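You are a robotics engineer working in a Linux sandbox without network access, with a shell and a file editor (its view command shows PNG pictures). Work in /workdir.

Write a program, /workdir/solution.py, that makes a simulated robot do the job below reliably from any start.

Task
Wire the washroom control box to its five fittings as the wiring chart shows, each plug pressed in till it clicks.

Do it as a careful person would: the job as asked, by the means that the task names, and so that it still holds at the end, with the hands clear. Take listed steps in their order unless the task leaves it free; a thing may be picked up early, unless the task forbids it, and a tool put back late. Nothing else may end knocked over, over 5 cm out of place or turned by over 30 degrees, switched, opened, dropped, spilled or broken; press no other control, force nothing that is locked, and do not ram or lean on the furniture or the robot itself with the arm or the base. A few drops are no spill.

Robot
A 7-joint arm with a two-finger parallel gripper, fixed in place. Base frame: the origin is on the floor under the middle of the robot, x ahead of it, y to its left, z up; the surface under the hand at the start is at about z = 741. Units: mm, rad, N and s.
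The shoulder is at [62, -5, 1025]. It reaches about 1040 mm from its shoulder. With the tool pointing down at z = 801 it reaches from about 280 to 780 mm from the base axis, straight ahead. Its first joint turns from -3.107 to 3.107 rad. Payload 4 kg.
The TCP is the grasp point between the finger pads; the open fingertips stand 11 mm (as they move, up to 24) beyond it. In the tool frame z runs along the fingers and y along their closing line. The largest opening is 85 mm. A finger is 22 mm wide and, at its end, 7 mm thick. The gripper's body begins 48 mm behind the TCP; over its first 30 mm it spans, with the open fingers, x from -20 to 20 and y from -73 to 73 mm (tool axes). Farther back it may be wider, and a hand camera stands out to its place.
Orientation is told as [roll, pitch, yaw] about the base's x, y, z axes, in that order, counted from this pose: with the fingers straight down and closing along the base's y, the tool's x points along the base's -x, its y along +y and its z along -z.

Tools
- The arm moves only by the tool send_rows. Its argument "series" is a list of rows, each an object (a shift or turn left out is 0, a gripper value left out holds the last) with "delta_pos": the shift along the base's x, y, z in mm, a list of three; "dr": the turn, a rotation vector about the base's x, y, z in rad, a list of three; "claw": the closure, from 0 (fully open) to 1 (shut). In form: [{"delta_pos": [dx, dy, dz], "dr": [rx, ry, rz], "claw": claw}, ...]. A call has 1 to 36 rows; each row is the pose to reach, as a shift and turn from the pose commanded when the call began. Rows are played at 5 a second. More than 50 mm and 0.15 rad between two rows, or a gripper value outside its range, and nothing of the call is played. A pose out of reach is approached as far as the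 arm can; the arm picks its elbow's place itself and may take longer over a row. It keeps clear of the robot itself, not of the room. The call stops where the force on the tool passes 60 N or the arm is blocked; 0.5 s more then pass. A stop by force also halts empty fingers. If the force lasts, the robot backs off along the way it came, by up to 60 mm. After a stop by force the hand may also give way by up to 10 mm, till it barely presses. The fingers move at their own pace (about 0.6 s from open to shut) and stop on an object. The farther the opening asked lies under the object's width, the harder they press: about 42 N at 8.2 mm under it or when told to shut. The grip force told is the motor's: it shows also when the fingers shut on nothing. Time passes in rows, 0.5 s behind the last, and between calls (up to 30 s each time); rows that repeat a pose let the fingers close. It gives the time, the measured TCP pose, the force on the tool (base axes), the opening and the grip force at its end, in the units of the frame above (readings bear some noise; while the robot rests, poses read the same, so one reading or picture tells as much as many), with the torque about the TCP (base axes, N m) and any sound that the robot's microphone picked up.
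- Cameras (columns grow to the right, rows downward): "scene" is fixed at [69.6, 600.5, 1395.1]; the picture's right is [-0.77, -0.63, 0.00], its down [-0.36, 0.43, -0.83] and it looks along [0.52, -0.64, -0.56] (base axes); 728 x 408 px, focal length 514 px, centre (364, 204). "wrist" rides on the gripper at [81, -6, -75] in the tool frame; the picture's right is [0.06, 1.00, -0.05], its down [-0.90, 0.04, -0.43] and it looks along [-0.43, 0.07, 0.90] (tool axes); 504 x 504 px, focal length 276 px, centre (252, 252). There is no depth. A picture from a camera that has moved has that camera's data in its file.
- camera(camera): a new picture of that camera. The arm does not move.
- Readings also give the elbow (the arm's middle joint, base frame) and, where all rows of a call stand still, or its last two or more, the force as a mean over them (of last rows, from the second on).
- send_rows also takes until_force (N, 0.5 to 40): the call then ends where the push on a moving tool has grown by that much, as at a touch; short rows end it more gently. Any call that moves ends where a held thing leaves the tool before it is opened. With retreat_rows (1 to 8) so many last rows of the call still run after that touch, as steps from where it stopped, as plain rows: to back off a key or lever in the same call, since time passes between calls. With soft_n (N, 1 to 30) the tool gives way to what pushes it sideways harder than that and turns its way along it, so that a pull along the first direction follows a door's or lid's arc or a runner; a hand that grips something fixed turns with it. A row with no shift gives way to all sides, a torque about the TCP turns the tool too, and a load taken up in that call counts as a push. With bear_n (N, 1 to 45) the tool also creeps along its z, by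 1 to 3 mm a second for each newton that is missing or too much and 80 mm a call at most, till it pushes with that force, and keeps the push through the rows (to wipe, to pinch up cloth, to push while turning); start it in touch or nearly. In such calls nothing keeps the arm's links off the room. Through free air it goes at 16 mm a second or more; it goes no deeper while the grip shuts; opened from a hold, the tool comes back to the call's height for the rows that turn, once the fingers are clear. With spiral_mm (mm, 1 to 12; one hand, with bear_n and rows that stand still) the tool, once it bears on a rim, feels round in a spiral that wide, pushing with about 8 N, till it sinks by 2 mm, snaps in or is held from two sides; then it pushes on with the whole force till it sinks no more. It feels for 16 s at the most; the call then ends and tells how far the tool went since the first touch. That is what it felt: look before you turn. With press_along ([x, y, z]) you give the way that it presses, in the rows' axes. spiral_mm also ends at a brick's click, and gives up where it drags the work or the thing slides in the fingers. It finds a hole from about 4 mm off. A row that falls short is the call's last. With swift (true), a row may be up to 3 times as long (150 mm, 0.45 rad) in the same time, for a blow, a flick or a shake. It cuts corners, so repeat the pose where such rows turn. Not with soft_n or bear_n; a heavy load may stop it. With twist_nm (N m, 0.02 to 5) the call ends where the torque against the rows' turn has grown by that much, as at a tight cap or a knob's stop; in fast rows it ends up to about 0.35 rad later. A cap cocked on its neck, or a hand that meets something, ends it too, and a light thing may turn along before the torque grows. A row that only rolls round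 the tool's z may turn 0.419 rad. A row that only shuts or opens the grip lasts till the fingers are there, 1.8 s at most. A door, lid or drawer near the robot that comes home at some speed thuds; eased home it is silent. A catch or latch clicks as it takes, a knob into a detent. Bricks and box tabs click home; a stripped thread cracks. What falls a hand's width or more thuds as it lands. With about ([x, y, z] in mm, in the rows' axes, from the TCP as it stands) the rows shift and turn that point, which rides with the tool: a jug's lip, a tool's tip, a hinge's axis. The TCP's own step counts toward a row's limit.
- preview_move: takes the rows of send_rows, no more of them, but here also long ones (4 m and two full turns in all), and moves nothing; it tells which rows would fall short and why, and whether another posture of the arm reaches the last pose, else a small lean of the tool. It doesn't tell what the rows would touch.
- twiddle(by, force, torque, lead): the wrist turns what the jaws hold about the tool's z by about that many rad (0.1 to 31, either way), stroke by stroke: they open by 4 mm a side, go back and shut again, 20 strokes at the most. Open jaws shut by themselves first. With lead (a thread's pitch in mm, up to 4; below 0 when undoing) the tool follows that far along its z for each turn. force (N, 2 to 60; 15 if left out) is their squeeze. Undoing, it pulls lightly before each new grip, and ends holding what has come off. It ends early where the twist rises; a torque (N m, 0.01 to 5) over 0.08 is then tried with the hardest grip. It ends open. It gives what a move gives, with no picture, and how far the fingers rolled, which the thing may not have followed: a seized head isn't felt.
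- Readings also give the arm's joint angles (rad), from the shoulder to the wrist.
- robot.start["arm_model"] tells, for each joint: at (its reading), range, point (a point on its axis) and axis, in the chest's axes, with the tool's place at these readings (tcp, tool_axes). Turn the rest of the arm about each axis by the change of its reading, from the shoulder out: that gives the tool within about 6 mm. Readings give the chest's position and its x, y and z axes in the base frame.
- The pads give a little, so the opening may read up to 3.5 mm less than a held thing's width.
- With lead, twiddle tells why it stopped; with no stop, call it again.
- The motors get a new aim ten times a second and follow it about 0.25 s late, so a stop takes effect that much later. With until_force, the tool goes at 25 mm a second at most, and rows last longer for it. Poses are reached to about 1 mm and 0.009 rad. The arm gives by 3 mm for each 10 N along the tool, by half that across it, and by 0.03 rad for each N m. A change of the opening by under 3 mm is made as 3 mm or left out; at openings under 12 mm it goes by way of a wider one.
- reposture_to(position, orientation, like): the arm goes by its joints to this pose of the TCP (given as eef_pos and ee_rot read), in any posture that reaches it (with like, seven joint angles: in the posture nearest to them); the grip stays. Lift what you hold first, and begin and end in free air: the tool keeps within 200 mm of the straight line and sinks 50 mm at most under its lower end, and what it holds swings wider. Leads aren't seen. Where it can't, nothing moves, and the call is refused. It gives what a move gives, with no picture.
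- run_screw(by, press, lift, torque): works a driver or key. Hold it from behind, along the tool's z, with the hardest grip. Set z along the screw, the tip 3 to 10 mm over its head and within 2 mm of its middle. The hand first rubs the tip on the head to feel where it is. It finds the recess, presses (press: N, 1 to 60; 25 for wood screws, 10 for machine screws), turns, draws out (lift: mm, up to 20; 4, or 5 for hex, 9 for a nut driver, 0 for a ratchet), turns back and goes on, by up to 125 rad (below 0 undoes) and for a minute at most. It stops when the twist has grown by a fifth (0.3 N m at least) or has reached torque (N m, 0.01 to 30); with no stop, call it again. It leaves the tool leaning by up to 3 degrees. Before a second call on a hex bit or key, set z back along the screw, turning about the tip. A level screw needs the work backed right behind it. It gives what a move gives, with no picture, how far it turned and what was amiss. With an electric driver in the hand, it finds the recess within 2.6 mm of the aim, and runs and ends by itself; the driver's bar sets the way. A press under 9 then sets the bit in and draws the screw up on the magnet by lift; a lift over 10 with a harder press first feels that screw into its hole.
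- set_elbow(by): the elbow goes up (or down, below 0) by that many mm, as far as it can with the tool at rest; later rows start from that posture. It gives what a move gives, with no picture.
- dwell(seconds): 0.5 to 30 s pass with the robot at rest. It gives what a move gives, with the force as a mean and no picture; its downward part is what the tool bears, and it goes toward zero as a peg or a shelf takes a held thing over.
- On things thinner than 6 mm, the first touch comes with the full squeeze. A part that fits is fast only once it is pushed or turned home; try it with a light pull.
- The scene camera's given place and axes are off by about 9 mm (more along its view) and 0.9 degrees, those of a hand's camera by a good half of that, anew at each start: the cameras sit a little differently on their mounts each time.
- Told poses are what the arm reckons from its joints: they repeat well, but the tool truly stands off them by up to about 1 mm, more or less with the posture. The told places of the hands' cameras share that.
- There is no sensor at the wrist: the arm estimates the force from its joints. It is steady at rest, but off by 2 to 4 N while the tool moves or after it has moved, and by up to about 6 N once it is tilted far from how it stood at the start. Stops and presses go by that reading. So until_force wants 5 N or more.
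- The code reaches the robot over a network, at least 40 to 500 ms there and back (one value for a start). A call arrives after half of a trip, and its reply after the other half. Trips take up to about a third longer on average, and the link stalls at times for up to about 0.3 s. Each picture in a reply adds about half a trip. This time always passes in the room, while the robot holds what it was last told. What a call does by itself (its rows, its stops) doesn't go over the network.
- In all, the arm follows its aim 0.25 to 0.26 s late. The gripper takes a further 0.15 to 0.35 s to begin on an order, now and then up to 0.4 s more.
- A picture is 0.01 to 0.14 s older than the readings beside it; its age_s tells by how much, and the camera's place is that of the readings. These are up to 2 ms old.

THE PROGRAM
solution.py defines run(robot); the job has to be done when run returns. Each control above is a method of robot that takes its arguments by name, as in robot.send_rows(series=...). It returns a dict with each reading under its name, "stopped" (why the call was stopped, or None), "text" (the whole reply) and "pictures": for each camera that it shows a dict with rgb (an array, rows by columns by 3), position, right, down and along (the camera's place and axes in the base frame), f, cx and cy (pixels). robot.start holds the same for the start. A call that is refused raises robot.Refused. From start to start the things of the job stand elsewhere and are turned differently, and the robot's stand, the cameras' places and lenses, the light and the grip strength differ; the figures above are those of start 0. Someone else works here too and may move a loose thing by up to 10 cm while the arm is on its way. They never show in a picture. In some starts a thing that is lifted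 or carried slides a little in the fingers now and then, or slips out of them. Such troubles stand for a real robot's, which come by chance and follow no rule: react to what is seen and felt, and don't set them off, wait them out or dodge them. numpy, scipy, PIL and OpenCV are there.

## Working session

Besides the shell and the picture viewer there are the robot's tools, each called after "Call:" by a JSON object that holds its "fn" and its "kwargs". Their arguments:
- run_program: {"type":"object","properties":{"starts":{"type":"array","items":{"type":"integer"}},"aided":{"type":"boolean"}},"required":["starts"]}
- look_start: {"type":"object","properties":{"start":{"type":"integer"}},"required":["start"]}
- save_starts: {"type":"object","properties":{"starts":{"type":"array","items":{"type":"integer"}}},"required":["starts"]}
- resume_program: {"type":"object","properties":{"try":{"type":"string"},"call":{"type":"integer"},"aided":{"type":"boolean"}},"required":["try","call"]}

Start 0 reads:
time_s: 0.0
eef_pos: [488.6, -83.0, 1029.0]
ee_rot: [0.0, 0.002, 0.0]
ft_force: [0.0, 0.0, 0.0]
wrist_torque: [0.0, 0.0, 0.0]
gripper_width: 85.1
grasp_force: 0.1
joint angles: [0.305, 0.368, 0.716, 1.539, -0.244, 1.328, -2.705]
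elbow: [210.1, 40.0, 1415.8]
chest position: [0.0, 0.1, 1024.8]
chest axes: [[1.0, -0.0004, 0.0], [0.0004, 1.0, 0.0], [0.0, 0.0, 1.0]]
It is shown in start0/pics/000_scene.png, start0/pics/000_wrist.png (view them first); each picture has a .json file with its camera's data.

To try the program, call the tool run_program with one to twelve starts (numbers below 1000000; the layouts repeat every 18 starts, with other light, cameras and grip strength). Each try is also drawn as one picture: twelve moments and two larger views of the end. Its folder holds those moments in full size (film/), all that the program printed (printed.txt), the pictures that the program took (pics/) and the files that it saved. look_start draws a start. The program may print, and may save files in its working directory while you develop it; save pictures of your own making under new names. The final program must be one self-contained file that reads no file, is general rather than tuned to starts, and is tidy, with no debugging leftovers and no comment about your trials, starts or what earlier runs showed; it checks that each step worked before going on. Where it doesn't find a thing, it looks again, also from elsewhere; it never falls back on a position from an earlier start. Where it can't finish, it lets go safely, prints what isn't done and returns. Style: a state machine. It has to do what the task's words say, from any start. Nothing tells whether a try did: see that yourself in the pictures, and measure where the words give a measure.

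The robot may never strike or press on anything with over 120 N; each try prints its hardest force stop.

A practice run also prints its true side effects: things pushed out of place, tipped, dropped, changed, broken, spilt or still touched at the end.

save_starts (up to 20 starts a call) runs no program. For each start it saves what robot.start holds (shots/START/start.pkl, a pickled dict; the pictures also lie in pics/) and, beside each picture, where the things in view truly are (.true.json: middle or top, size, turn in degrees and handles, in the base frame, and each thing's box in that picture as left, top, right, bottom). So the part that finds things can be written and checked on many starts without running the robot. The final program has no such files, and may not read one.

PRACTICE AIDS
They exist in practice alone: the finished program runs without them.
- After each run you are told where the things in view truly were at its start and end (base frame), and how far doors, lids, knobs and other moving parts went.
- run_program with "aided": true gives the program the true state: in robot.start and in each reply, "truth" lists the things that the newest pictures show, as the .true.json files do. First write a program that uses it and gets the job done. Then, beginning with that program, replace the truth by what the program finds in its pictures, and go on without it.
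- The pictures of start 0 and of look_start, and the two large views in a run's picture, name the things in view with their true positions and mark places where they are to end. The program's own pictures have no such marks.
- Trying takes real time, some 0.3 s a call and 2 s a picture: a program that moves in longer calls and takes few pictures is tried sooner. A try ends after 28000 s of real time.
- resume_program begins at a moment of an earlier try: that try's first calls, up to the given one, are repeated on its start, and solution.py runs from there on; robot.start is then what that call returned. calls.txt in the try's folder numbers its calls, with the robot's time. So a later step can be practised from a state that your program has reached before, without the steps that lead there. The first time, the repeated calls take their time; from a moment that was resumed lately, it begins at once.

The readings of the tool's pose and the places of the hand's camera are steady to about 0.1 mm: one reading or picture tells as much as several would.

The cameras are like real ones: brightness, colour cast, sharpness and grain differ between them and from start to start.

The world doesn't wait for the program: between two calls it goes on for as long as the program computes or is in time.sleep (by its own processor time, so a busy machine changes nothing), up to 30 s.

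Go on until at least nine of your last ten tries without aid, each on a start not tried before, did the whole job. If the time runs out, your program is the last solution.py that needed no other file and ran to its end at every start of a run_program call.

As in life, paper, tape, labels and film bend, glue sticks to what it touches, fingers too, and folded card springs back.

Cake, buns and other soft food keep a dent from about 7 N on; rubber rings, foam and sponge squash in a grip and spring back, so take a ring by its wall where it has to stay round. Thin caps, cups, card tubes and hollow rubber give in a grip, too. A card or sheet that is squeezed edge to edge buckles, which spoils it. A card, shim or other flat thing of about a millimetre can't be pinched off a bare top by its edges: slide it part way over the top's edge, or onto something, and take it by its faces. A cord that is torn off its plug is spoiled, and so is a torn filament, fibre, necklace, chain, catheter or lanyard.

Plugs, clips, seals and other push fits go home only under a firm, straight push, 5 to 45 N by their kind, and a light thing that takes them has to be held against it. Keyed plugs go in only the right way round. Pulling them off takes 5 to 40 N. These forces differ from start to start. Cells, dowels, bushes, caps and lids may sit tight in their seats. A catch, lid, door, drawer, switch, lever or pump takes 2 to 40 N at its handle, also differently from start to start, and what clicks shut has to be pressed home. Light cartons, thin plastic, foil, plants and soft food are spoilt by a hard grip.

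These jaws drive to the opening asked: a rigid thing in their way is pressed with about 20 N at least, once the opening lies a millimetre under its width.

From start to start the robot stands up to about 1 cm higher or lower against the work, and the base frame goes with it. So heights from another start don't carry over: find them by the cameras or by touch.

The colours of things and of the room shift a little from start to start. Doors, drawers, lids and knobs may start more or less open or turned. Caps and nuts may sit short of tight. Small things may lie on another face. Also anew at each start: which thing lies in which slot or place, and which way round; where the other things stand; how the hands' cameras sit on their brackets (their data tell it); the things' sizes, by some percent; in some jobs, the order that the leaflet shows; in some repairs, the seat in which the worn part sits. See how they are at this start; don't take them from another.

```bash
cd /workdir && ls -laR . | head -50 && cat start0/pics/*.json; nproc; free -g; python3 -c "import cv2, scipy, numpy; print(cv2.__version__, scipy.__version__, numpy.__version__)"
```

```text
.:
total 16
drwxr-xr-x  4 agent agent 4096 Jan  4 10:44 .
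drwxr-xr-x 22 root  root  4096 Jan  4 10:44 ..
drwxr-xr-x  2 agent agent 4096 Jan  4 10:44 pics
drwxr-xr-x  3 agent agent 4096 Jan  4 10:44 start0

./pics:
total 8
drwxr-xr-x 2 agent agent 4096 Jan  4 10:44 .
drwxr-xr-x 4 agent agent 4096 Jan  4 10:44 ..

./start0:
total 12
drwxr-xr-x 3 agent agent 4096 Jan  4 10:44 .
drwxr-xr-x 4 agent agent 4096 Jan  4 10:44 ..
drwxr-xr-x 2 agent agent 4096 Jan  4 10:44 pics

./start0/pics:
total 820
drwxr-xr-x 2 agent agent   4096 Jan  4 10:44 .
drwxr-xr-x 3 agent agent   4096 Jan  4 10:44 ..
-rw-r--r-- 1 agent agent    195 Jan  1  1970 000_scene.json
-rw-r--r-- 1 agent agent 487178 Jan  1  1970 000_scene.png
-rw-r--r-- 1 agent agent    196 Jan  1  1970 000_wrist.json
-rw-r--r-- 1 agent agent 331875 Jan  1  1970 000_wrist.png
{"position": [69.6, 600.5, 1395.1], "right": [-0.774, -0.6332, 0.0], "down": [-0.3551, 0.4341, -0.8279], "along": [0.5242, -0.6408, -0.5608], "f": 514.1, "cx": 364.0, "cy": 204.0, "age_s": 0.048}{"position": [409.5, -88.7, 1103.8], "right": [-0.0618, 0.9971, 0.0456], "down": [0.9009, 0.0361, 0.4324], "along": [0.4294, 0.0679, -0.9005], "f": 275.7, "cx": 252.0, "cy": 252.0, "age_s": 0.017}2
               total        used        free      shared  buff/cache   available
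Mem:               3           0           3           0           0           3
Swap:              0           0           0
4.12.0 1.16.1 2.3.5
```

View /workdir/start0/pics/000_scene.png

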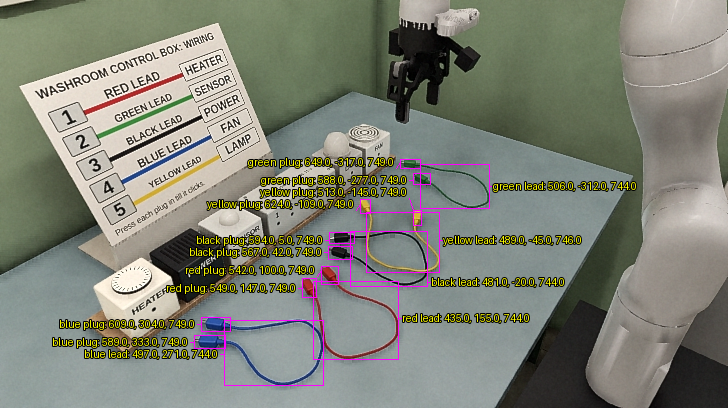

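View /workdir/start0/pics/000_wrist.png

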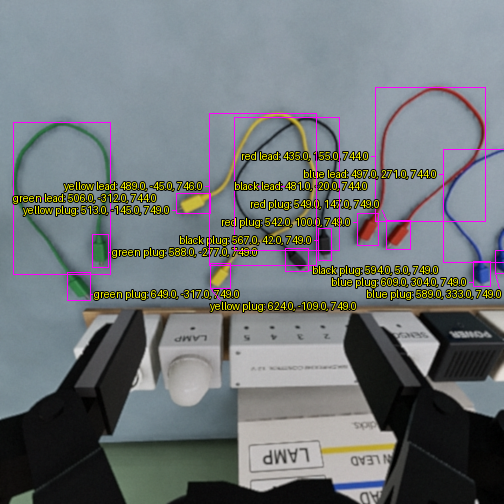

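Call:
{"fn": "save_starts", "kwargs": {"starts": [0,1,2,3,4,5,6,7,8,9,10,11,12,13,14,15,16,17]}}

```text
shots/0: start.pkl, pics/000_scene.true.json, pics/000_wrist.true.json
shots/1: start.pkl, pics/000_scene.true.json, pics/000_wrist.true.json
shots/2: start.pkl, pics/000_scene.true.json, pics/000_wrist.true.json
shots/3: start.pkl, pics/000_scene.true.json, pics/000_wrist.true.json
shots/4: start.pkl, pics/000_scene.true.json, pics/000_wrist.true.json
shots/5: start.pkl, pics/000_scene.true.json, pics/000_wrist.true.json
shots/6: start.pkl, pics/000_scene.true.json, pics/000_wrist.true.json
shots/7: start.pkl, pics/000_scene.true.json, pics/000_wrist.true.json
shots/8: start.pkl, pics/000_scene.true.json, pics/000_wrist.true.json
shots/9: start.pkl, pics/000_scene.true.json, pics/000_wrist.true.json
shots/10: start.pkl, pics/000_scene.true.json, pics/000_wrist.true.json
shots/11: start.pkl, pics/000_scene.true.json, pics/000_wrist.true.json
shots/12: start.pkl, pics/000_scene.true.json, pics/000_wrist.true.json
shots/13: start.pkl, pics/000_scene.true.json, pics/000_wrist.true.json
shots/14: start.pkl, pics/000_scene.true.json, pics/000_wrist.true.json
shots/15: start.pkl, pics/000_scene.true.json, pics/000_wrist.true.json
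shots/16: start.pkl, pics/000_scene.true.json, pics/000_wrist.true.json
shots/17: start.pkl, pics/000_scene.true.json, pics/000_wrist.true.json
```

```bash
cd /workdir && ls -R shots/0; cat shots/0/pics/000_scene.true.json; echo; cat shots/0/pics/000_wrist.true.json; python3 -c "
import pickle
d=pickle.load(open('shots/0/start.pkl','rb'))
for k,v in d.items():
    if k=='pictures':
        for c,p in v.items(): print(c,{a:(b if a!='rgb' else b.shape) for a,b in p.items()})
    else: print(k,v)
"
```

```text
shots/0:
pics
start.pkl

shots/0/pics:
000_scene.json
000_scene.png
000_scene.true.json
000_wrist.json
000_wrist.png
000_wrist.true.json
{"time_s": 0.0, "things": [{"name": "red lead", "centre": [435.0, 155.0, 744.0], "corners": [[415.0, 224.0, 743.0], [365.0, 142.0, 743.0], [520.0, 107.0, 749.0], [528.0, 156.0, 749.0]], "top_z": 749.0, "box": [313, 281, 398, 359]}, {"name": "red plug", "centre": [549.0, 147.0, 749.0], "size": [16.0, 16.0, 49.0], "yaw": -114.0, "tilt": 90, "foot_top_z": [741.0, 757.0], "box": [302, 278, 316, 297]}, {"name": "red plug", "centre": [542.0, 100.0, 749.0], "size": [16.0, 16.0, 49.0], "yaw": -107.0, "tilt": 90, "foot_top_z": [741.0, 757.0], "box": [321, 266, 338, 284]}, {"name": "green lead", "centre": [506.0, -312.0, 744.0], "corners": [[451.0, -252.0, 743.0], [430.0, -305.0, 743.0], [629.0, -327.0, 749.0], [629.0, -327.0, 749.0]], "top_z": 749.0, "box": [420, 164, 489, 208]}, {"name": "green plug", "centre": [588.0, -277.0, 749.0], "size": [16.0, 16.0, 49.0], "yaw": -95.0, "tilt": 90, "foot_top_z": [741.0, 757.0], "box": [413, 173, 430, 184]}, {"name": "green plug", "centre": [649.0, -317.0, 749.0], "size": [16.0, 16.0, 49.0], "yaw": -65.0, "tilt": 90, "foot_top_z": [741.0, 757.0], "box": [400, 159, 420, 168]}, {"name": "black lead", "centre":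 [481.0, -20.0, 744.0], "corners": [[442.0, 38.0, 743.0], [405.0, -9.0, 743.0], [499.0, -89.0, 744.0], [578.0, -11.0, 749.0]], "top_z": 749.0, "box": [350, 231, 427, 286]}, {"name": "black plug", "centre": [567.0, 42.0, 749.0], "size": [16.0, 16.0, 49.0], "yaw": -77.0, "tilt": 90, "foot_top_z": [741.0, 757.0], "box": [328, 246, 352, 259]}, {"name": "black plug", "centre": [594.0, 5.0, 749.0], "size": [16.0, 16.0, 49.0], "yaw": -44.0, "tilt": 90, "foot_top_z": [741.0, 757.0], "box": [329, 232, 354, 243]}, {"name": "blue lead", "centre": [497.0, 271.0, 744.0], "corners": [[479.0, 323.0, 743.0], [425.0, 269.0, 743.0], [496.0, 205.0, 743.0], [589.0, 293.0, 749.0]], "top_z": 749.0, "box": [224, 320, 323, 385]}, {"name": "blue plug", "centre": [589.0, 333.0, 749.0], "size": [16.0, 16.0, 49.0], "yaw": -55.0, "tilt": 90, "foot_top_z": [741.0, 757.0], "box": [194, 335, 225, 348]}, {"name": "blue plug", "centre": [609.0, 304.0, 749.0], "size": [16.0, 16.0, 49.0], "yaw": -63.0, "tilt": 90, "foot_top_z": [741.0, 757.0], "box": [201, 317, 230, 331]}, {"name": "yellow lead", "centre": [489.0, -45.0, 746.0], "corners": [[505.0, 13.0, 746.0], [403.0, -37.0, 747.0], [503.0, -125.0, 749.0], [605.0, -97.0, 749.0]], "top_z": 749.0, "box": [366, 212, 439, 272]}, {"name": "yellow plug", "centre": [624.0, -109.0, 749.0], "size": [16.0, 16.0, 49.0], "yaw": -123.0, "tilt": 90, "foot_top_z": [741.0, 757.0], "box": [360, 199, 370, 213]}, {"name": "yellow plug", "centre": [513.0, -145.0, 749.0], "size": [16.0, 16.0, 49.0], "yaw": -153.0, "tilt": 90, "foot_top_z": [741.0, 757.0], "box": [413, 210, 421, 225]}]}
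{"time_s": 0.0, "things": [{"name": "red lead", "centre": [435.0, 155.0, 744.0], "corners": [[415.0, 224.0, 743.0], [365.0, 142.0, 743.0], [520.0, 107.0, 749.0], [528.0, 156.0, 749.0]], "top_z": 749.0, "box": [375, 87, 485, 221]}, {"name": "red plug", "centre": [549.0, 147.0, 749.0], "size": [16.0, 16.0, 49.0], "yaw": -114.0, "tilt": 90, "foot_top_z": [741.0, 757.0], "box": [386, 220, 410, 249]}, {"name": "red plug", "centre": [542.0, 100.0, 749.0], "size": [16.0, 16.0, 49.0], "yaw": -107.0, "tilt": 90, "foot_top_z": [741.0, 757.0], "box": [357, 213, 378, 245]}, {"name": "green lead", "centre": [506.0, -312.0, 744.0], "corners": [[451.0, -252.0, 743.0], [430.0, -305.0, 743.0], [629.0, -327.0, 749.0], [629.0, -327.0, 749.0]], "top_z": 749.0, "box": [13, 122, 110, 274]}, {"name": "green plug", "centre": [588.0, -277.0, 749.0], "size": [16.0, 16.0, 49.0], "yaw": -95.0, "tilt": 90, "foot_top_z": [741.0, 757.0], "box": [92, 234, 108, 267]}, {"name": "green plug", "centre": [649.0, -317.0, 749.0], "size": [16.0, 16.0, 49.0], "yaw": -65.0, "tilt": 90, "foot_top_z": [741.0, 757.0], "box": [67, 272, 90, 300]}, {"name": "black lead", "centre": [481.0, -20.0, 744.0], "corners": [[442.0, 38.0, 743.0], [405.0, -9.0, 743.0], [499.0, -89.0, 744.0], [578.0, -11.0, 749.0]], "top_z": 749.0, "box": [234, 117, 339, 250]}, {"name": "black plug", "centre": [567.0, 42.0, 749.0], "size": [16.0, 16.0, 49.0], "yaw": -77.0, "tilt": 90, "foot_top_z": [741.0, 757.0], "box": [318, 228, 331, 260]}, {"name": "black plug", "centre": [594.0, 5.0, 749.0], "size": [16.0, 16.0, 49.0], "yaw": -44.0, "tilt": 90, "foot_top_z": [741.0, 757.0], "box": [285, 248, 308, 271]}, {"name": "blue lead", "centre": [497.0, 271.0, 744.0], "corners": [[479.0, 323.0, 743.0], [425.0, 269.0, 743.0], [496.0, 205.0, 743.0], [589.0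, 293.0, 749.0]], "top_z": 749.0, "box": [443, 149, 504, 262]}, {"name": "blue plug", "centre": [589.0, 333.0, 749.0], "size": [16.0, 16.0, 49.0], "yaw": -55.0, "tilt": 90, "foot_top_z": [741.0, 757.0], "box": [495, 250, 504, 273]}, {"name": "blue plug", "centre": [609.0, 304.0, 749.0], "size": [16.0, 16.0, 49.0], "yaw": -63.0, "tilt": 90, "foot_top_z": [741.0, 757.0], "box": [473, 261, 490, 286]}, {"name": "yellow lead", "centre": [489.0, -45.0, 746.0], "corners": [[505.0, 13.0, 746.0], [403.0, -37.0, 747.0], [503.0, -125.0, 749.0], [605.0, -97.0, 749.0]], "top_z": 749.0, "box": [209, 113, 316, 265]}, {"name": "yellow plug", "centre": [624.0, -109.0, 749.0], "size": [16.0, 16.0, 49.0], "yaw": -123.0, "tilt": 90, "foot_top_z": [741.0, 757.0], "box": [210, 263, 230, 288]}, {"name": "yellow plug", "centre": [513.0, -145.0, 749.0], "size": [16.0, 16.0, 49.0], "yaw": -153.0, "tilt": 90, "foot_top_z": [741.0, 757.0], "box": [176, 193, 210, 213]}]}stopped None
text time_s: 0.0
eef_pos: [488.6, -83.0, 1029.0]
ee_rot: [0.0, 0.002, 0.0]
ft_force: [0.0, 0.0, 0.0]
wrist_torque: [0.0, 0.0, 0.0]
gripper_width: 85.1
grasp_force: 0.1
joint angles: [0.305, 0.368, 0.716, 1.539, -0.244, 1.328, -2.705]
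elbow: [210.1, 40.0, 1415.8]
chest position: [0.0, 0.1, 1024.8]
chest axes: [[1.0, -0.0004, 0.0], [0.0004, 1.0, 0.0], [0.0, 0.0, 1.0]]
time_s 0.0
eef_pos [488.6, -83.0, 1029.0]
ee_rot [0.0, 0.002, 0.0]
ft_force [0.0, 0.0, 0.0]
wrist_torque [0.0, 0.0, 0.0]
gripper_width 85.1
grasp_force 0.1
joint angles [0.305, 0.368, 0.716, 1.539, -0.244, 1.328, -2.705]
elbow [210.1, 40.0, 1415.8]
chest position [0.0, 0.1, 1024.8]
chest axes [[1.0, -0.0004, 0.0], [0.0004, 1.0, 0.0], [0.0, 0.0, 1.0]]
scene {'position': array([  69.6,  600.5, 1395.1]), 'right': array([-0.774 , -0.6332,  0.    ]), 'down': array([-0.3551,  0.4341, -0.8279]), 'along': array([ 0.5242, -0.6408, -0.5608]), 'f': 514.1, 'cx': 364.0, 'cy': 204.0, 'age_s': 0.048, 'rgb': (408, 728, 3)}
wrist {'position': array([ 409.5,  -88.7, 1103.8]), 'right': array([-0.0618,  0.9971,  0.0456]), 'down': array([0.9009, 0.0361, 0.4324]), 'along': array([ 0.4294,  0.0679, -0.9005]), 'f': 275.7, 'cx': 252.0, 'cy': 252.0, 'age_s': 0.017, 'rgb': (504, 504, 3)}
arm_model {'at': [0.30508, 0.36774, 0.71471, 1.53903, -0.24417, 1.3275, -2.70578], 'range': [[-3.05433, 3.05433], [-2.19911, 2.19911], [-3.05433, 3.05433], [0.03491, 2.53073], [-3.05433, 3.05433], [-2.04204, 2.04204], [-3.05433, 3.05433]], 'point': [[60.0, 0.0, -128.4], [61.6, -5.1, 0.0], [135.7, 11.5, 196.3], [210.1, 40.0, 391.1], [395.7, -39.7, 339.2], [488.9, -82.9, 313.6], [488.8, -82.9, 146.2]], 'axis': [[0.0, 0.0, 1.0], [-0.3004, 0.9538, 0.0], [-0.3429, -0.108, -0.9332], [0.3565, 0.9041, -0.2356], [-0.8795, 0.4098, 0.2418], [0.4221, 0.9065, -0.001], [0.0013, 0.0005, 1.0]], 'slides': [False, False, False, False, False, False, False], 'tcp': [488.6, -82.9, 4.1], 'tool_axes': [[-1.0, 0.0, 0.0013], [0.0, 1.0, -0.0005], [-0.0013, -0.0005, -1.0]]}
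```

```bash
cd /workdir && mkdir -p v && cat > mont.py <<'E'
import pickle,cv2,numpy as np
S=[pickle.load(open(f'shots/{i}/start.pkl','rb')) for i in range(18)]
for k in range(3):
    ims=[S[i]['pictures']['scene']['rgb'][:,:,::-1] for i in range(k*6,k*6+6)]
    cv2.imwrite(f'v/scene{k}.png',np.vstack([np.hstack(ims[j*2:j*2+2]) for j in range(3)]))
    ims=[S[i]['pictures']['wrist']['rgb'][:,:,::-1] for i in range(k*6,k*6+6)]
    cv2.imwrite(f'v/wrist{k}.png',np.vstack([np.hstack(ims[j*3:j*3+3]) for j in range(2)]))
for i,s in enumerate(S):
    p=s['pictures']
    print(i,s['eef_pos'],s['ee_rot'],p['scene']['position'],p['scene']['f'],p['scene']['rgb'].shape,np.round(p['wrist']['position']-s['eef_pos'],1),p['wrist']['along'],p['wrist']['f'])
E
python3 mont.py
```

```text
0 [488.6, -83.0, 1029.0] [0.0, 0.002, 0.0] [  69.6  600.5 1395.1] 514.1 (408, 728, 3) [-79.1  -5.7  74.8] [ 0.4294  0.0679 -0.9005] 275.7
1 [425.1, -174.2, 1093.0] [0.0, 0.0, -0.004] [ 105.1  900.  1750.5] 560.5 (408, 728, 3) [-80.5  -0.9  74.6] [ 0.4073 -0.0656 -0.9109] 301.1
2 [283.8, 365.3, 1048.6] [0.0, 0.0, 0.0] [ 233.9 -382.6 1585.7] 431.3 (408, 728, 3) [-77.3  -0.1  75.9] [ 3.647e-01 -7.000e-04 -9.311e-01] 298.4
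3 [315.0, 284.5, 1056.7] [0.0, 0.0, 0.002] [ 469.7 -380.8 1686.5] 403.0 (408, 728, 3) [-77.9  -4.4  79.2] [ 0.4721  0.054  -0.8799] 249.5
4 [491.7, -232.1, 1049.4] [-0.002, -0.002, 0.0] [ 216.8  724.5 1876.8] 560.5 (408, 728, 3) [-76.5   2.8  79.3] [ 0.4767 -0.0106 -0.879 ] 252.8
5 [474.9, 243.5, 1094.6] [0.002, 0.0, 0.002] [ 148.   709.4 1372.4] 474.0 (408, 728, 3) [-80.8  -4.8  76.1] [ 0.4066  0.026  -0.9132] 281.3
6 [438.2, 139.9, 1054.0] [0.0, 0.002, -0.002] [  18.2  617.5 1346.2] 446.7 (408, 728, 3) [-79.9  -4.1  74.6] [ 0.3804 -0.0541 -0.9232] 284.2
7 [320.4, 318.8, 1115.9] [0.0, 0.0, 0.0] [ 363.5  787.8 1392.7] 431.3 (408, 728, 3) [-82.7  -4.7  76.1] [ 0.4799  0.05   -0.8759] 269.3
8 [513.1, -179.3, 1045.9] [0.0, 0.0, 0.002] [   2.4  452.3 1509.5] 462.3 (408, 728, 3) [-83.3   2.5  77.9] [ 0.355  -0.0012 -0.9349] 285.4
9 [281.6, 330.6, 1116.2] [0.0, -0.002, -0.002] [ 204.4 -370.3 1554.2] 420.0 (408, 728, 3) [-80.1  -4.2  78.5] [ 0.5024 -0.0601 -0.8626] 284.8
10 [310.6, 339.5, 1082.2] [-0.005, 0.0, 0.002] [ -30.6 -520.7 1864.2] 560.5 (408, 728, 3) [-80.4   3.3  80.7] [ 0.4998 -0.0567 -0.8643] 252.3
11 [337.4, 342.0, 1020.0] [0.001, 0.002, 0.0] [ 359.5 -355.1 1654.2] 415.7 (408, 728, 3) [-78.    1.1  80.3] [ 0.4202 -0.0388 -0.9066] 270.1
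12 [453.8, -71.1, 1087.3] [0.002, 0.002, 0.002] [ 272.1  705.8 1428.4] 415.3 (408, 728, 3) [-80.   -5.6  81.4] [ 0.3586 -0.0359 -0.9328] 247.6
13 [455.2, -143.7, 1067.7] [0.0, 0.0, 0.0] [  17.4  905.2 1643.4] 560.5 (408, 728, 3) [-81.9  -0.7  79.5] [ 0.3643 -0.0182 -0.9311] 302.2
14 [459.7, 16.3, 1040.1] [0.0, 0.0, -0.002] [ 148.1 -626.3 1408.8] 500.5 (408, 728, 3) [-83.3   4.8  80.7] [ 0.4592 -0.0678 -0.8857] 302.5
15 [480.5, -86.5, 1074.5] [0.0, 0.0, 0.0] [  62.7  453.3 1576.3] 439.9 (408, 728, 3) [-81.5  -2.8  75.6] [ 0.4729 -0.0426 -0.8801] 244.8
16 [460.0, 7.7, 1033.7] [0.0, -0.002, -0.002] [  42.9  728.2 1377.8] 484.5 (408, 728, 3) [-75.6   1.4  78.2] [ 0.4813 -0.0383 -0.8757] 250.3
17 [302.1, 346.5, 1044.5] [0.0, 0.0, 0.0] [ 185.8 -553.2 1437.9] 441.1 (408, 728, 3) [-74.1  -3.   77.3] [ 0.4755  0.021  -0.8795] 268.3
```

View /workdir/v/scene0.png

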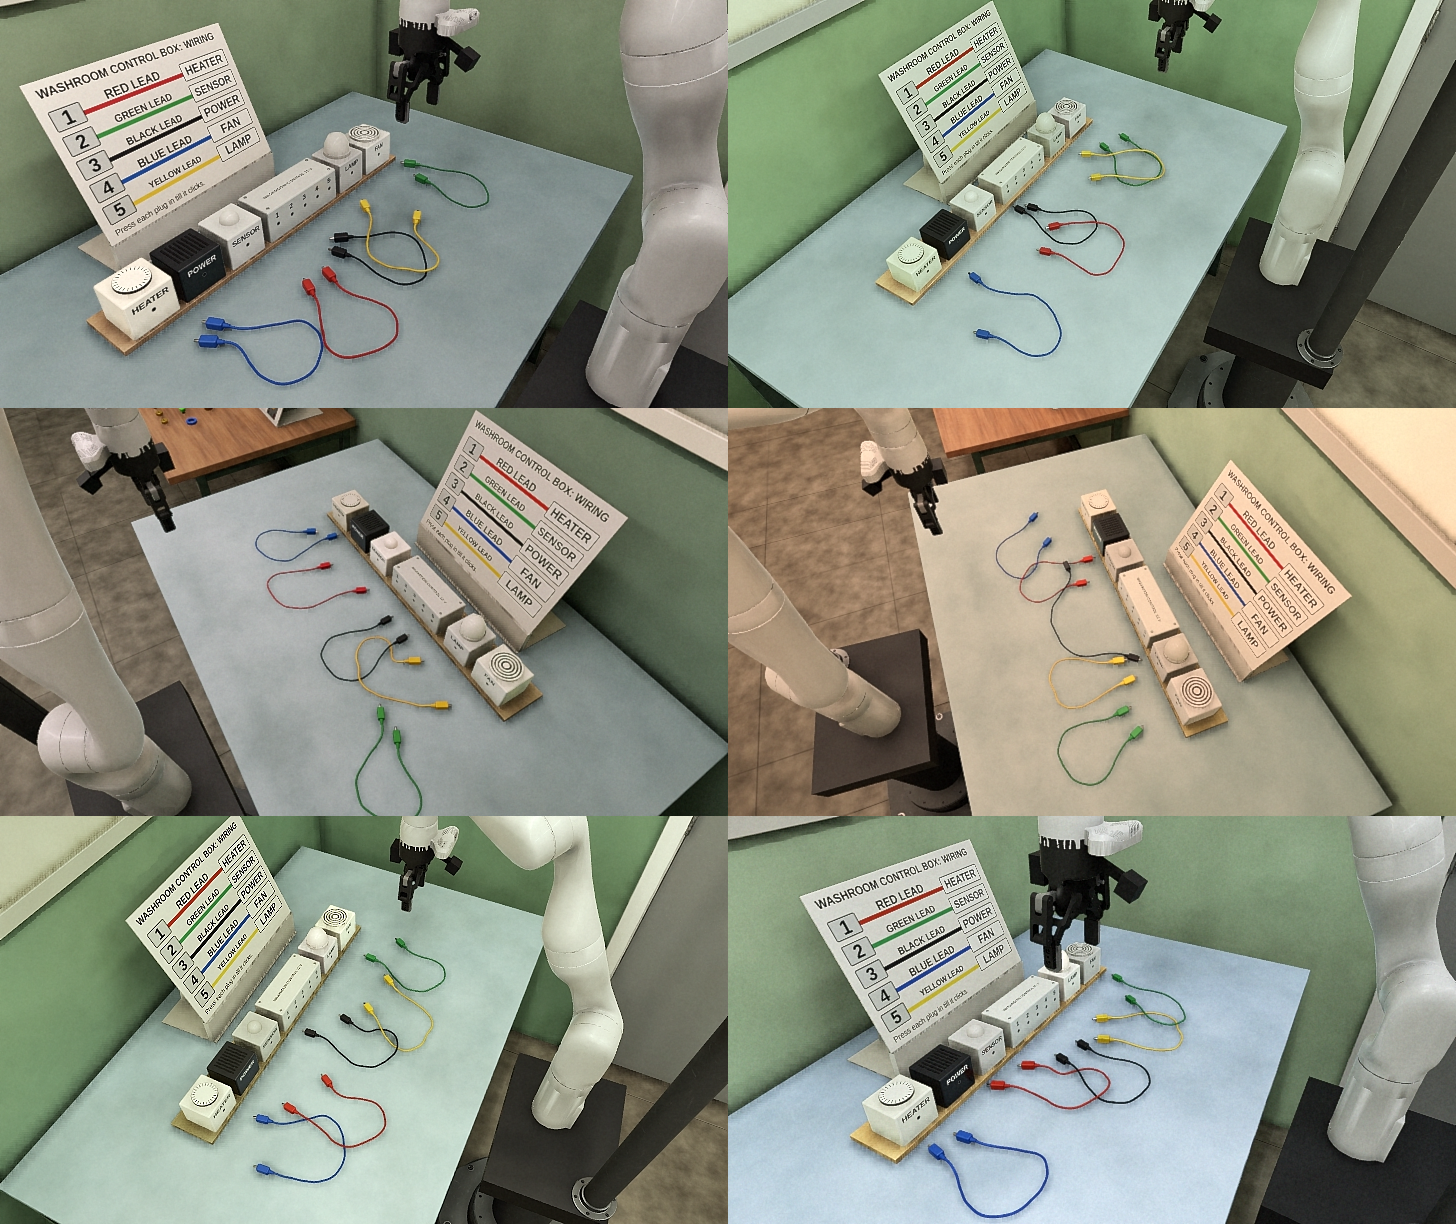

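View /workdir/v/wrist0.png

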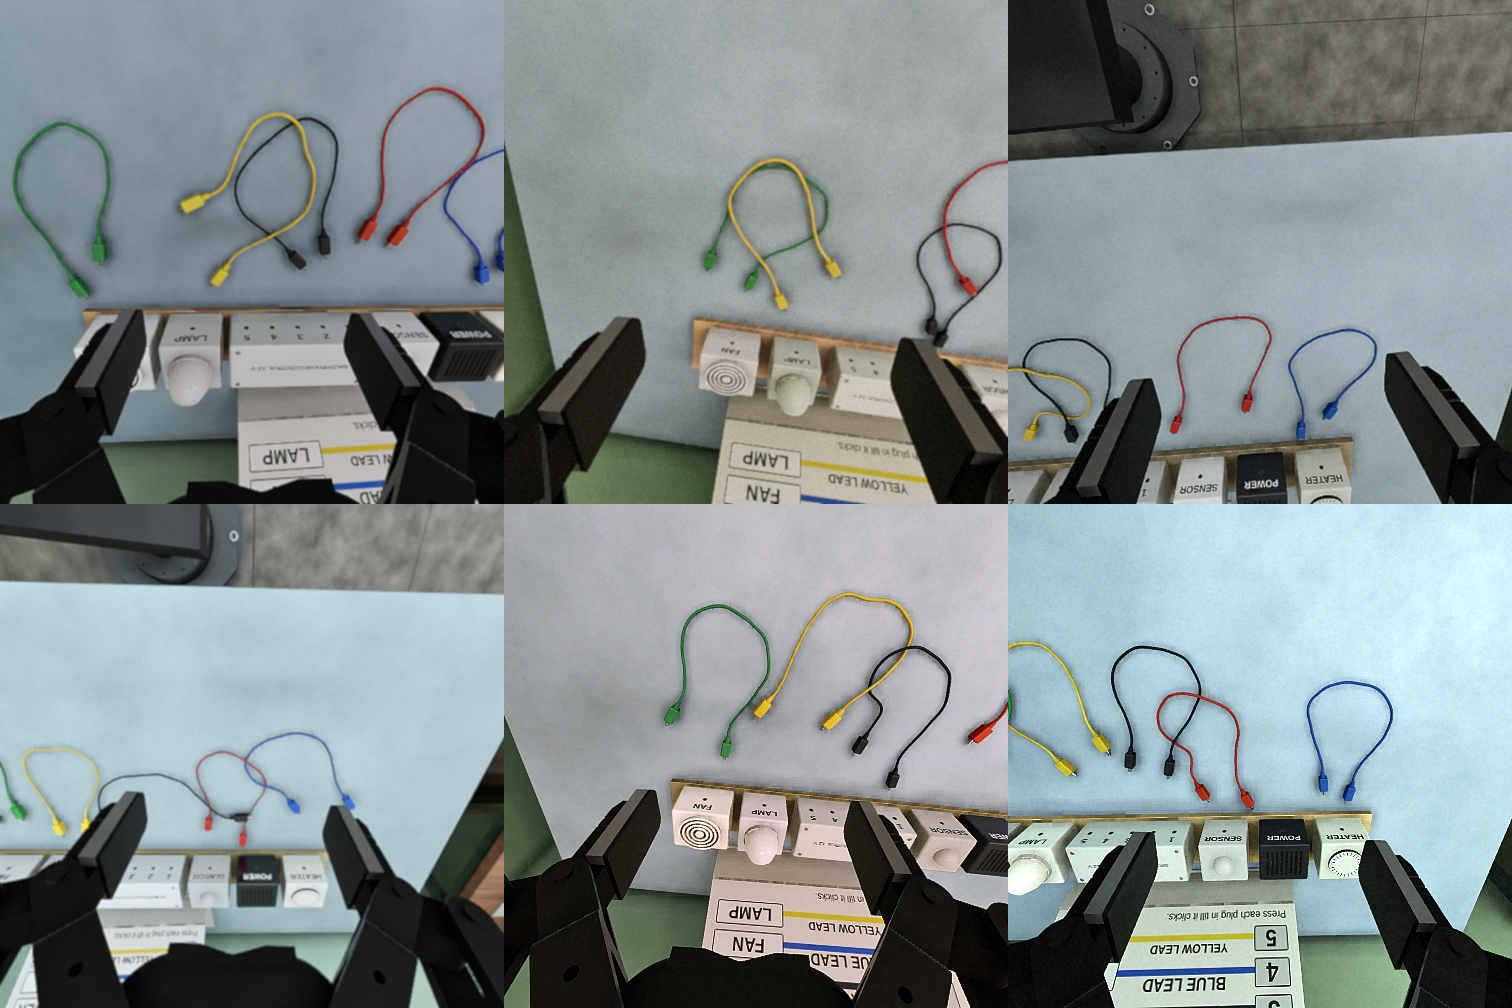

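View /workdir/v/scene1.png

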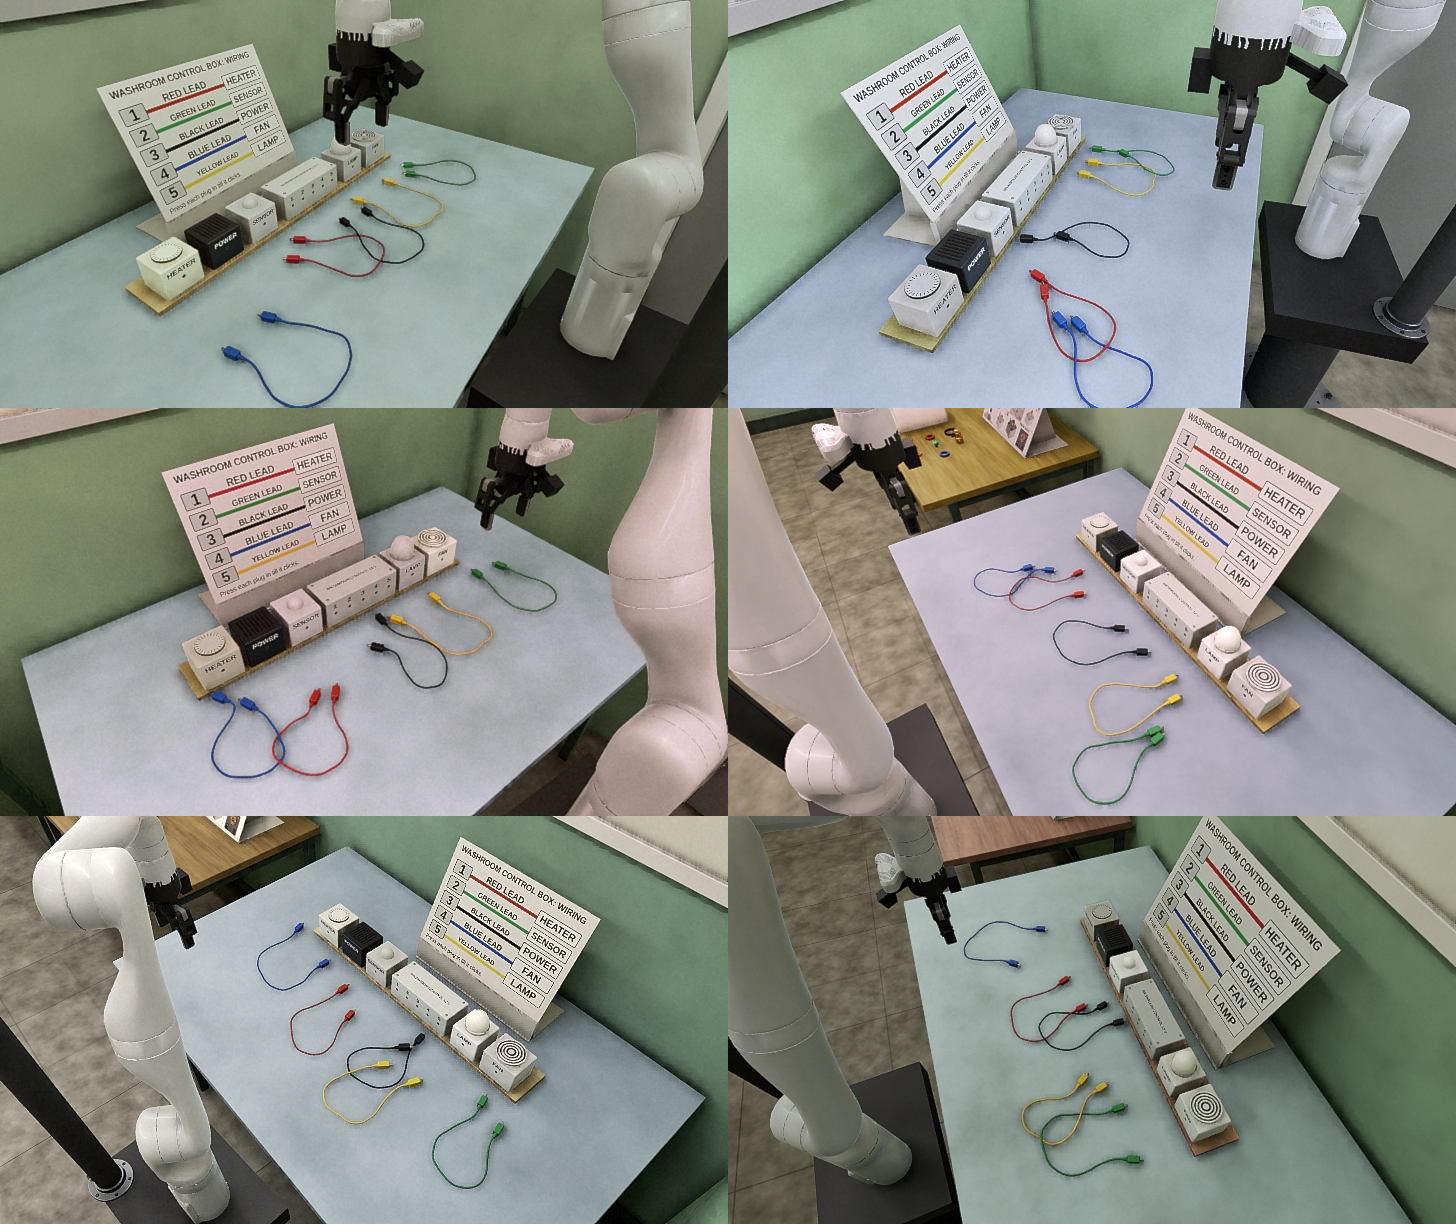

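View /workdir/v/scene2.png

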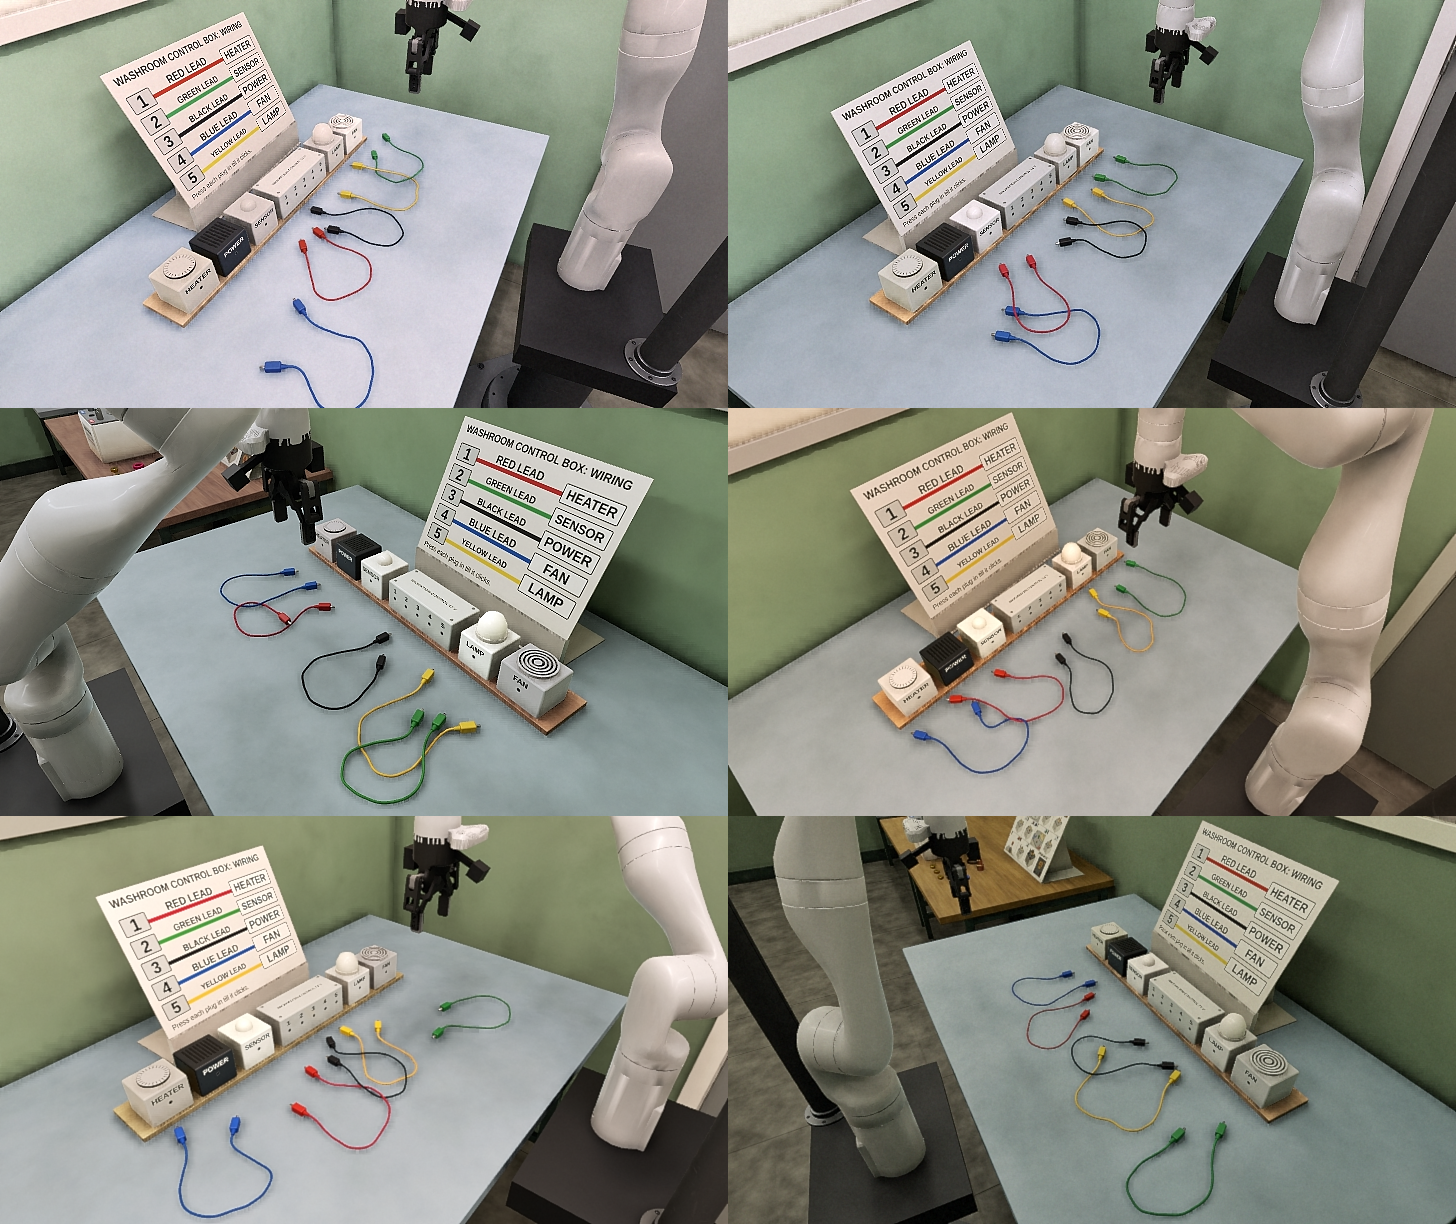

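Call:
{"fn": "save_starts", "kwargs": {"starts": [18,19,36,43,1000,2001,30002,400003,500004,777777,123456,999999]}}

```text
shots/18: start.pkl, pics/000_scene.true.json, pics/000_wrist.true.json
shots/19: start.pkl, pics/000_scene.true.json, pics/000_wrist.true.json
shots/36: start.pkl, pics/000_scene.true.json, pics/000_wrist.true.json
shots/43: start.pkl, pics/000_scene.true.json, pics/000_wrist.true.json
shots/1000: start.pkl, pics/000_scene.true.json, pics/000_wrist.true.json
shots/2001: start.pkl, pics/000_scene.true.json, pics/000_wrist.true.json
shots/30002: start.pkl, pics/000_scene.true.json, pics/000_wrist.true.json
shots/400003: start.pkl, pics/000_scene.true.json, pics/000_wrist.true.json
shots/500004: start.pkl, pics/000_scene.true.json, pics/000_wrist.true.json
shots/777777: start.pkl, pics/000_scene.true.json, pics/000_wrist.true.json
shots/123456: start.pkl, pics/000_scene.true.json, pics/000_wrist.true.json
shots/999999: start.pkl, pics/000_scene.true.json, pics/000_wrist.true.json
```

```bash
cd /workdir && cat > t1.py <<'E'
import json,pickle,cv2,numpy as np
L=list(range(18))+[18, 19, 36, 43, 1000, 2001, 30002, 400003, 500004, 777777, 123456, 999999]
for i in L:
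    d=json.load(open(f'shots/{i}/pics/000_scene.true.json'))
    print(i,i%18,set(t['name'] for t in d['things'] if 'plug' not in t['name'] and 'lead' not in t['name']) or '',set(tuple(t['size']) for t in d['things'] if 'plug' in t['name']),' '.join(f"{t['name'][:3]}({t['centre'][0]:.0f},{t['centre'][1]:.0f},{t['centre'][2]:.0f};{t['yaw']+90:.0f}{'' if t.get('tilt')==90 else ' T%s'%t.get('tilt')})" for t in d['things'] if 'plug' in t['name']) if i<20 or i in(36,43) else '')
ims=[cv2.resize(pickle.load(open(f'shots/{i}/start.pkl','rb'))['pictures']['scene']['rgb'][:,:,::-1],None,fx=.7,fy=.7,interpolation=cv2.INTER_AREA) for i in L[18:]]
cv2.imwrite('v/scene3.png',np.vstack([np.hstack(ims[j*3:j*3+3]) for j in range(4)]))
E
python3 t1.py
```

```text
0 0  {(16.0, 16.0, 49.0)} red(549,147,749;-24) red(542,100,749;-17) gre(588,-277,749;-5) gre(649,-317,749;25) bla(567,42,749;13) bla(594,5,749;46) blu(589,333,749;35) blu(609,304,749;27) yel(624,-109,749;-33) yel(513,-145,749;-63)
1 1  {(14.0, 14.0, 44.0)} red(558,193,752;11) red(577,116,752;43 T89) gre(594,-208,752;-25) gre(560,-271,752;-19) bla(680,104,752;-9) bla(655,83,752;5) blu(567,439,752;11) blu(661,327,752;-15) yel(561,-85,752;35 T87) yel(625,-159,752;24 T89)
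2 2  {(14.0, 14.0, 45.0)} red(599,320,756;-17) red(630,197,756;-27) gre(479,-100,756;60) gre(476,-158,756;59) bla(627,87,756;-1) bla(626,23,756;0) blu(635,455,756;-33) blu(673,405,756;-9) yel(614,-40,756;-33) yel(594,-156,756;-33)
3 3  {(15.0, 15.0, 48.0)} red(653,309,745;0) red(614,234,745;-3) gre(612,-142,745;10) gre(627,-198,745;27) bla(588,300,749;97) bla(681,-20,745;-34) blu(534,512,745;42) blu(553,404,745;41) yel(641,-18,745;-9) yel(651,-74,745;9)
4 4  {(15.0, 15.0, 47.0)} red(610,216,743;-11 T89) red(563,119,743;-32) gre(613,-288,743;-10) gre(557,-374,743;-31) bla(658,8,743;0) bla(594,-65,744;-17 T88) blu(597,367,743;2) blu(654,263,743;7) yel(553,-119,744;-38 T87) yel(539,-229,743;-36)
5 5  {(14.0, 14.0, 46.0)} red(666,233,752;28) red(654,154,752;30 T88) gre(598,-181,752;-25 T88) gre(681,-259,752;-18) bla(608,100,752;-11 T89) bla(597,37,752;-10) blu(644,410,752;-7) blu(627,362,752;11) yel(570,-5,752;27) yel(616,-72,752;40)
6 6  {(14.0, 14.0, 45.0)} red(582,191,742;36) red(619,139,742;36) gre(603,-250,742;28) gre(637,-288,742;46) bla(588,28,742;-10 T88) bla(577,-36,742;-7) blu(484,411,742;14) blu(499,323,742;24) yel(623,-61,742;22) yel(621,-181,742;12)
7 7  {(15.0, 15.0, 48.0)} red(586,275,745;-66) red(612,240,745;-24) gre(534,-251,745;-31 T89) gre(613,-255,745;3) bla(598,118,745;-12) bla(671,145,745;10) blu(538,329,745;-37 T89) blu(503,329,745;-35) yel(613,-123,745;-10) yel(606,-185,745;3)
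8 8  {(16.0, 16.0, 50.0)} red(537,242,754;-50 T89) red(525,201,754;-37) gre(661,-309,754;1) gre(654,-386,754;22) bla(584,60,754;40) bla(656,3,754;2) blu(641,405,754;33) blu(595,363,754;27) yel(633,-28,754;29) yel(647,-153,754;4)
9 9  {(14.0, 14.0, 45.0)} red(652,361,755;0) red(609,291,755;-24) gre(526,-119,755;-11) gre(519,-135,755;4) bla(629,138,755;-40) bla(630,51,755;-36) blu(547,460,755;-11) blu(593,417,756;-38 T88) yel(634,-43,755;-7) yel(607,-87,755;-5)
10 10  {(15.0, 15.0, 47.0)} red(647,215,743;-3) red(598,137,743;10) gre(635,-257,743;12) gre(604,-325,743;9) bla(619,-30,748;-46 T95) bla(668,-39,743;5 T91) blu(722,476,743;15) blu(675,318,743;-4) yel(548,-29,744;-39 T88) yel(563,-113,743;-27)
11 11  {(14.0, 14.0, 46.0)} red(576,306,745;18) red(584,205,745;9) gre(560,-82,745;-4) gre(540,-199,745;-26) bla(639,189,745;10) bla(657,126,745;-6) blu(581,513,745;-27) blu(467,418,745;-42) yel(511,13,745;30) yel(543,-22,745;12)
12 12  {(15.0, 15.0, 48.0)} red(642,145,754;-50) red(628,94,754;-24) gre(616,-253,754;-60) gre(616,-357,754;-45) bla(599,74,754;6) bla(666,26,754;1) blu(557,420,754;23) blu(573,293,754;-32) yel(622,-57,754;6) yel(642,-186,755;4 T89)
13 13  {(15.0, 15.0, 49.0)} red(637,244,751;-33) red(603,190,751;-33) gre(633,-165,751;13) gre(627,-271,751;1) bla(573,96,751;47) bla(599,25,752;14 T89) blu(527,386,751;20) blu(549,326,751;20) yel(645,-30,751;-7) yel(604,-106,751;-8)
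14 14  {(14.0, 14.0, 46.0)} red(481,155,754;-82 T84) red(574,145,751;-37) gre(538,-217,751;27) gre(562,-244,751;19 T88) bla(614,-14,751;1) bla(569,-70,751;40) blu(577,316,751;-25) blu(590,233,751;-18) yel(617,-151,751;21) yel(593,-280,751;-28)
15 15  {(14.0, 14.0, 45.0)} red(641,323,744;50) red(630,213,744;31) gre(632,-187,744;9) gre(685,-283,744;22) bla(567,85,744;-5) bla(603,34,744;-13) blu(617,423,744;32) blu(591,304,744;-13) yel(600,-90,744;14) yel(671,-120,744;-15)
16 16  {(15.0, 15.0, 47.0)} red(539,303,738;1) red(593,211,739;-9 T86) gre(457,-58,738;88) gre(498,-162,738;79) bla(579,158,739;-5 T87) bla(627,113,738;-30) blu(661,473,738;-21) blu(603,400,738;-51) yel(626,61,738;1) yel(579,3,738;-53)
17 17  {(15.0, 15.0, 47.0)} red(568,277,755;17) red(528,213,755;36) gre(540,-185,755;19) gre(620,-210,755;36) bla(601,69,755;-30) bla(620,-23,755;-27) blu(556,398,755;0) blu(595,330,755;0) yel(507,74,755;52) yel(616,-57,755;28)
18 0  {(16.0, 16.0, 49.0)} red(549,147,749;-24) red(542,100,749;-17) gre(589,-276,749;-5) gre(649,-317,749;25) bla(567,42,749;13) bla(594,5,749;46) blu(589,333,749;35) blu(609,304,749;27) yel(624,-109,749;-33) yel(513,-144,749;-63)
19 1  {(14.0, 14.0, 44.0)} red(558,193,752;11) red(577,116,752;43 T89) gre(594,-208,752;-25) gre(560,-271,752;-19) bla(680,104,752;-9) bla(655,83,752;5) blu(566,439,752;11) blu(661,327,752;-15) yel(561,-85,752;35 T87) yel(625,-159,752;24 T89)
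36 0  {(16.0, 16.0, 49.0)} red(549,147,749;-24) red(542,100,749;-17) gre(588,-277,749;-5) gre(649,-317,749;25) bla(567,42,749;13) bla(594,5,749;46) blu(589,333,749;35) blu(609,304,749;27) yel(624,-109,749;-33) yel(513,-145,749;-63)
43 7  {(15.0, 15.0, 48.0)} red(585,275,745;-66) red(612,240,745;-24) gre(534,-251,745;-31 T89) gre(613,-255,745;3) bla(598,118,745;-12) bla(671,145,745;10) blu(538,329,745;-37 T89) blu(502,330,745;-35) yel(613,-123,745;-10) yel(606,-184,745;3)
1000 10  {(15.0, 15.0, 47.0)} 
2001 3  {(15.0, 15.0, 48.0)} 
30002 14  {(14.0, 14.0, 46.0)} 
400003 7  {(15.0, 15.0, 48.0)} 
500004 0  {(16.0, 16.0, 49.0)} 
777777 15 {'wiring chart'} {(14.0, 14.0, 45.0)} 
123456 12  {(15.0, 15.0, 48.0)} 
999999 9  {(14.0, 14.0, 45.0)} 
```

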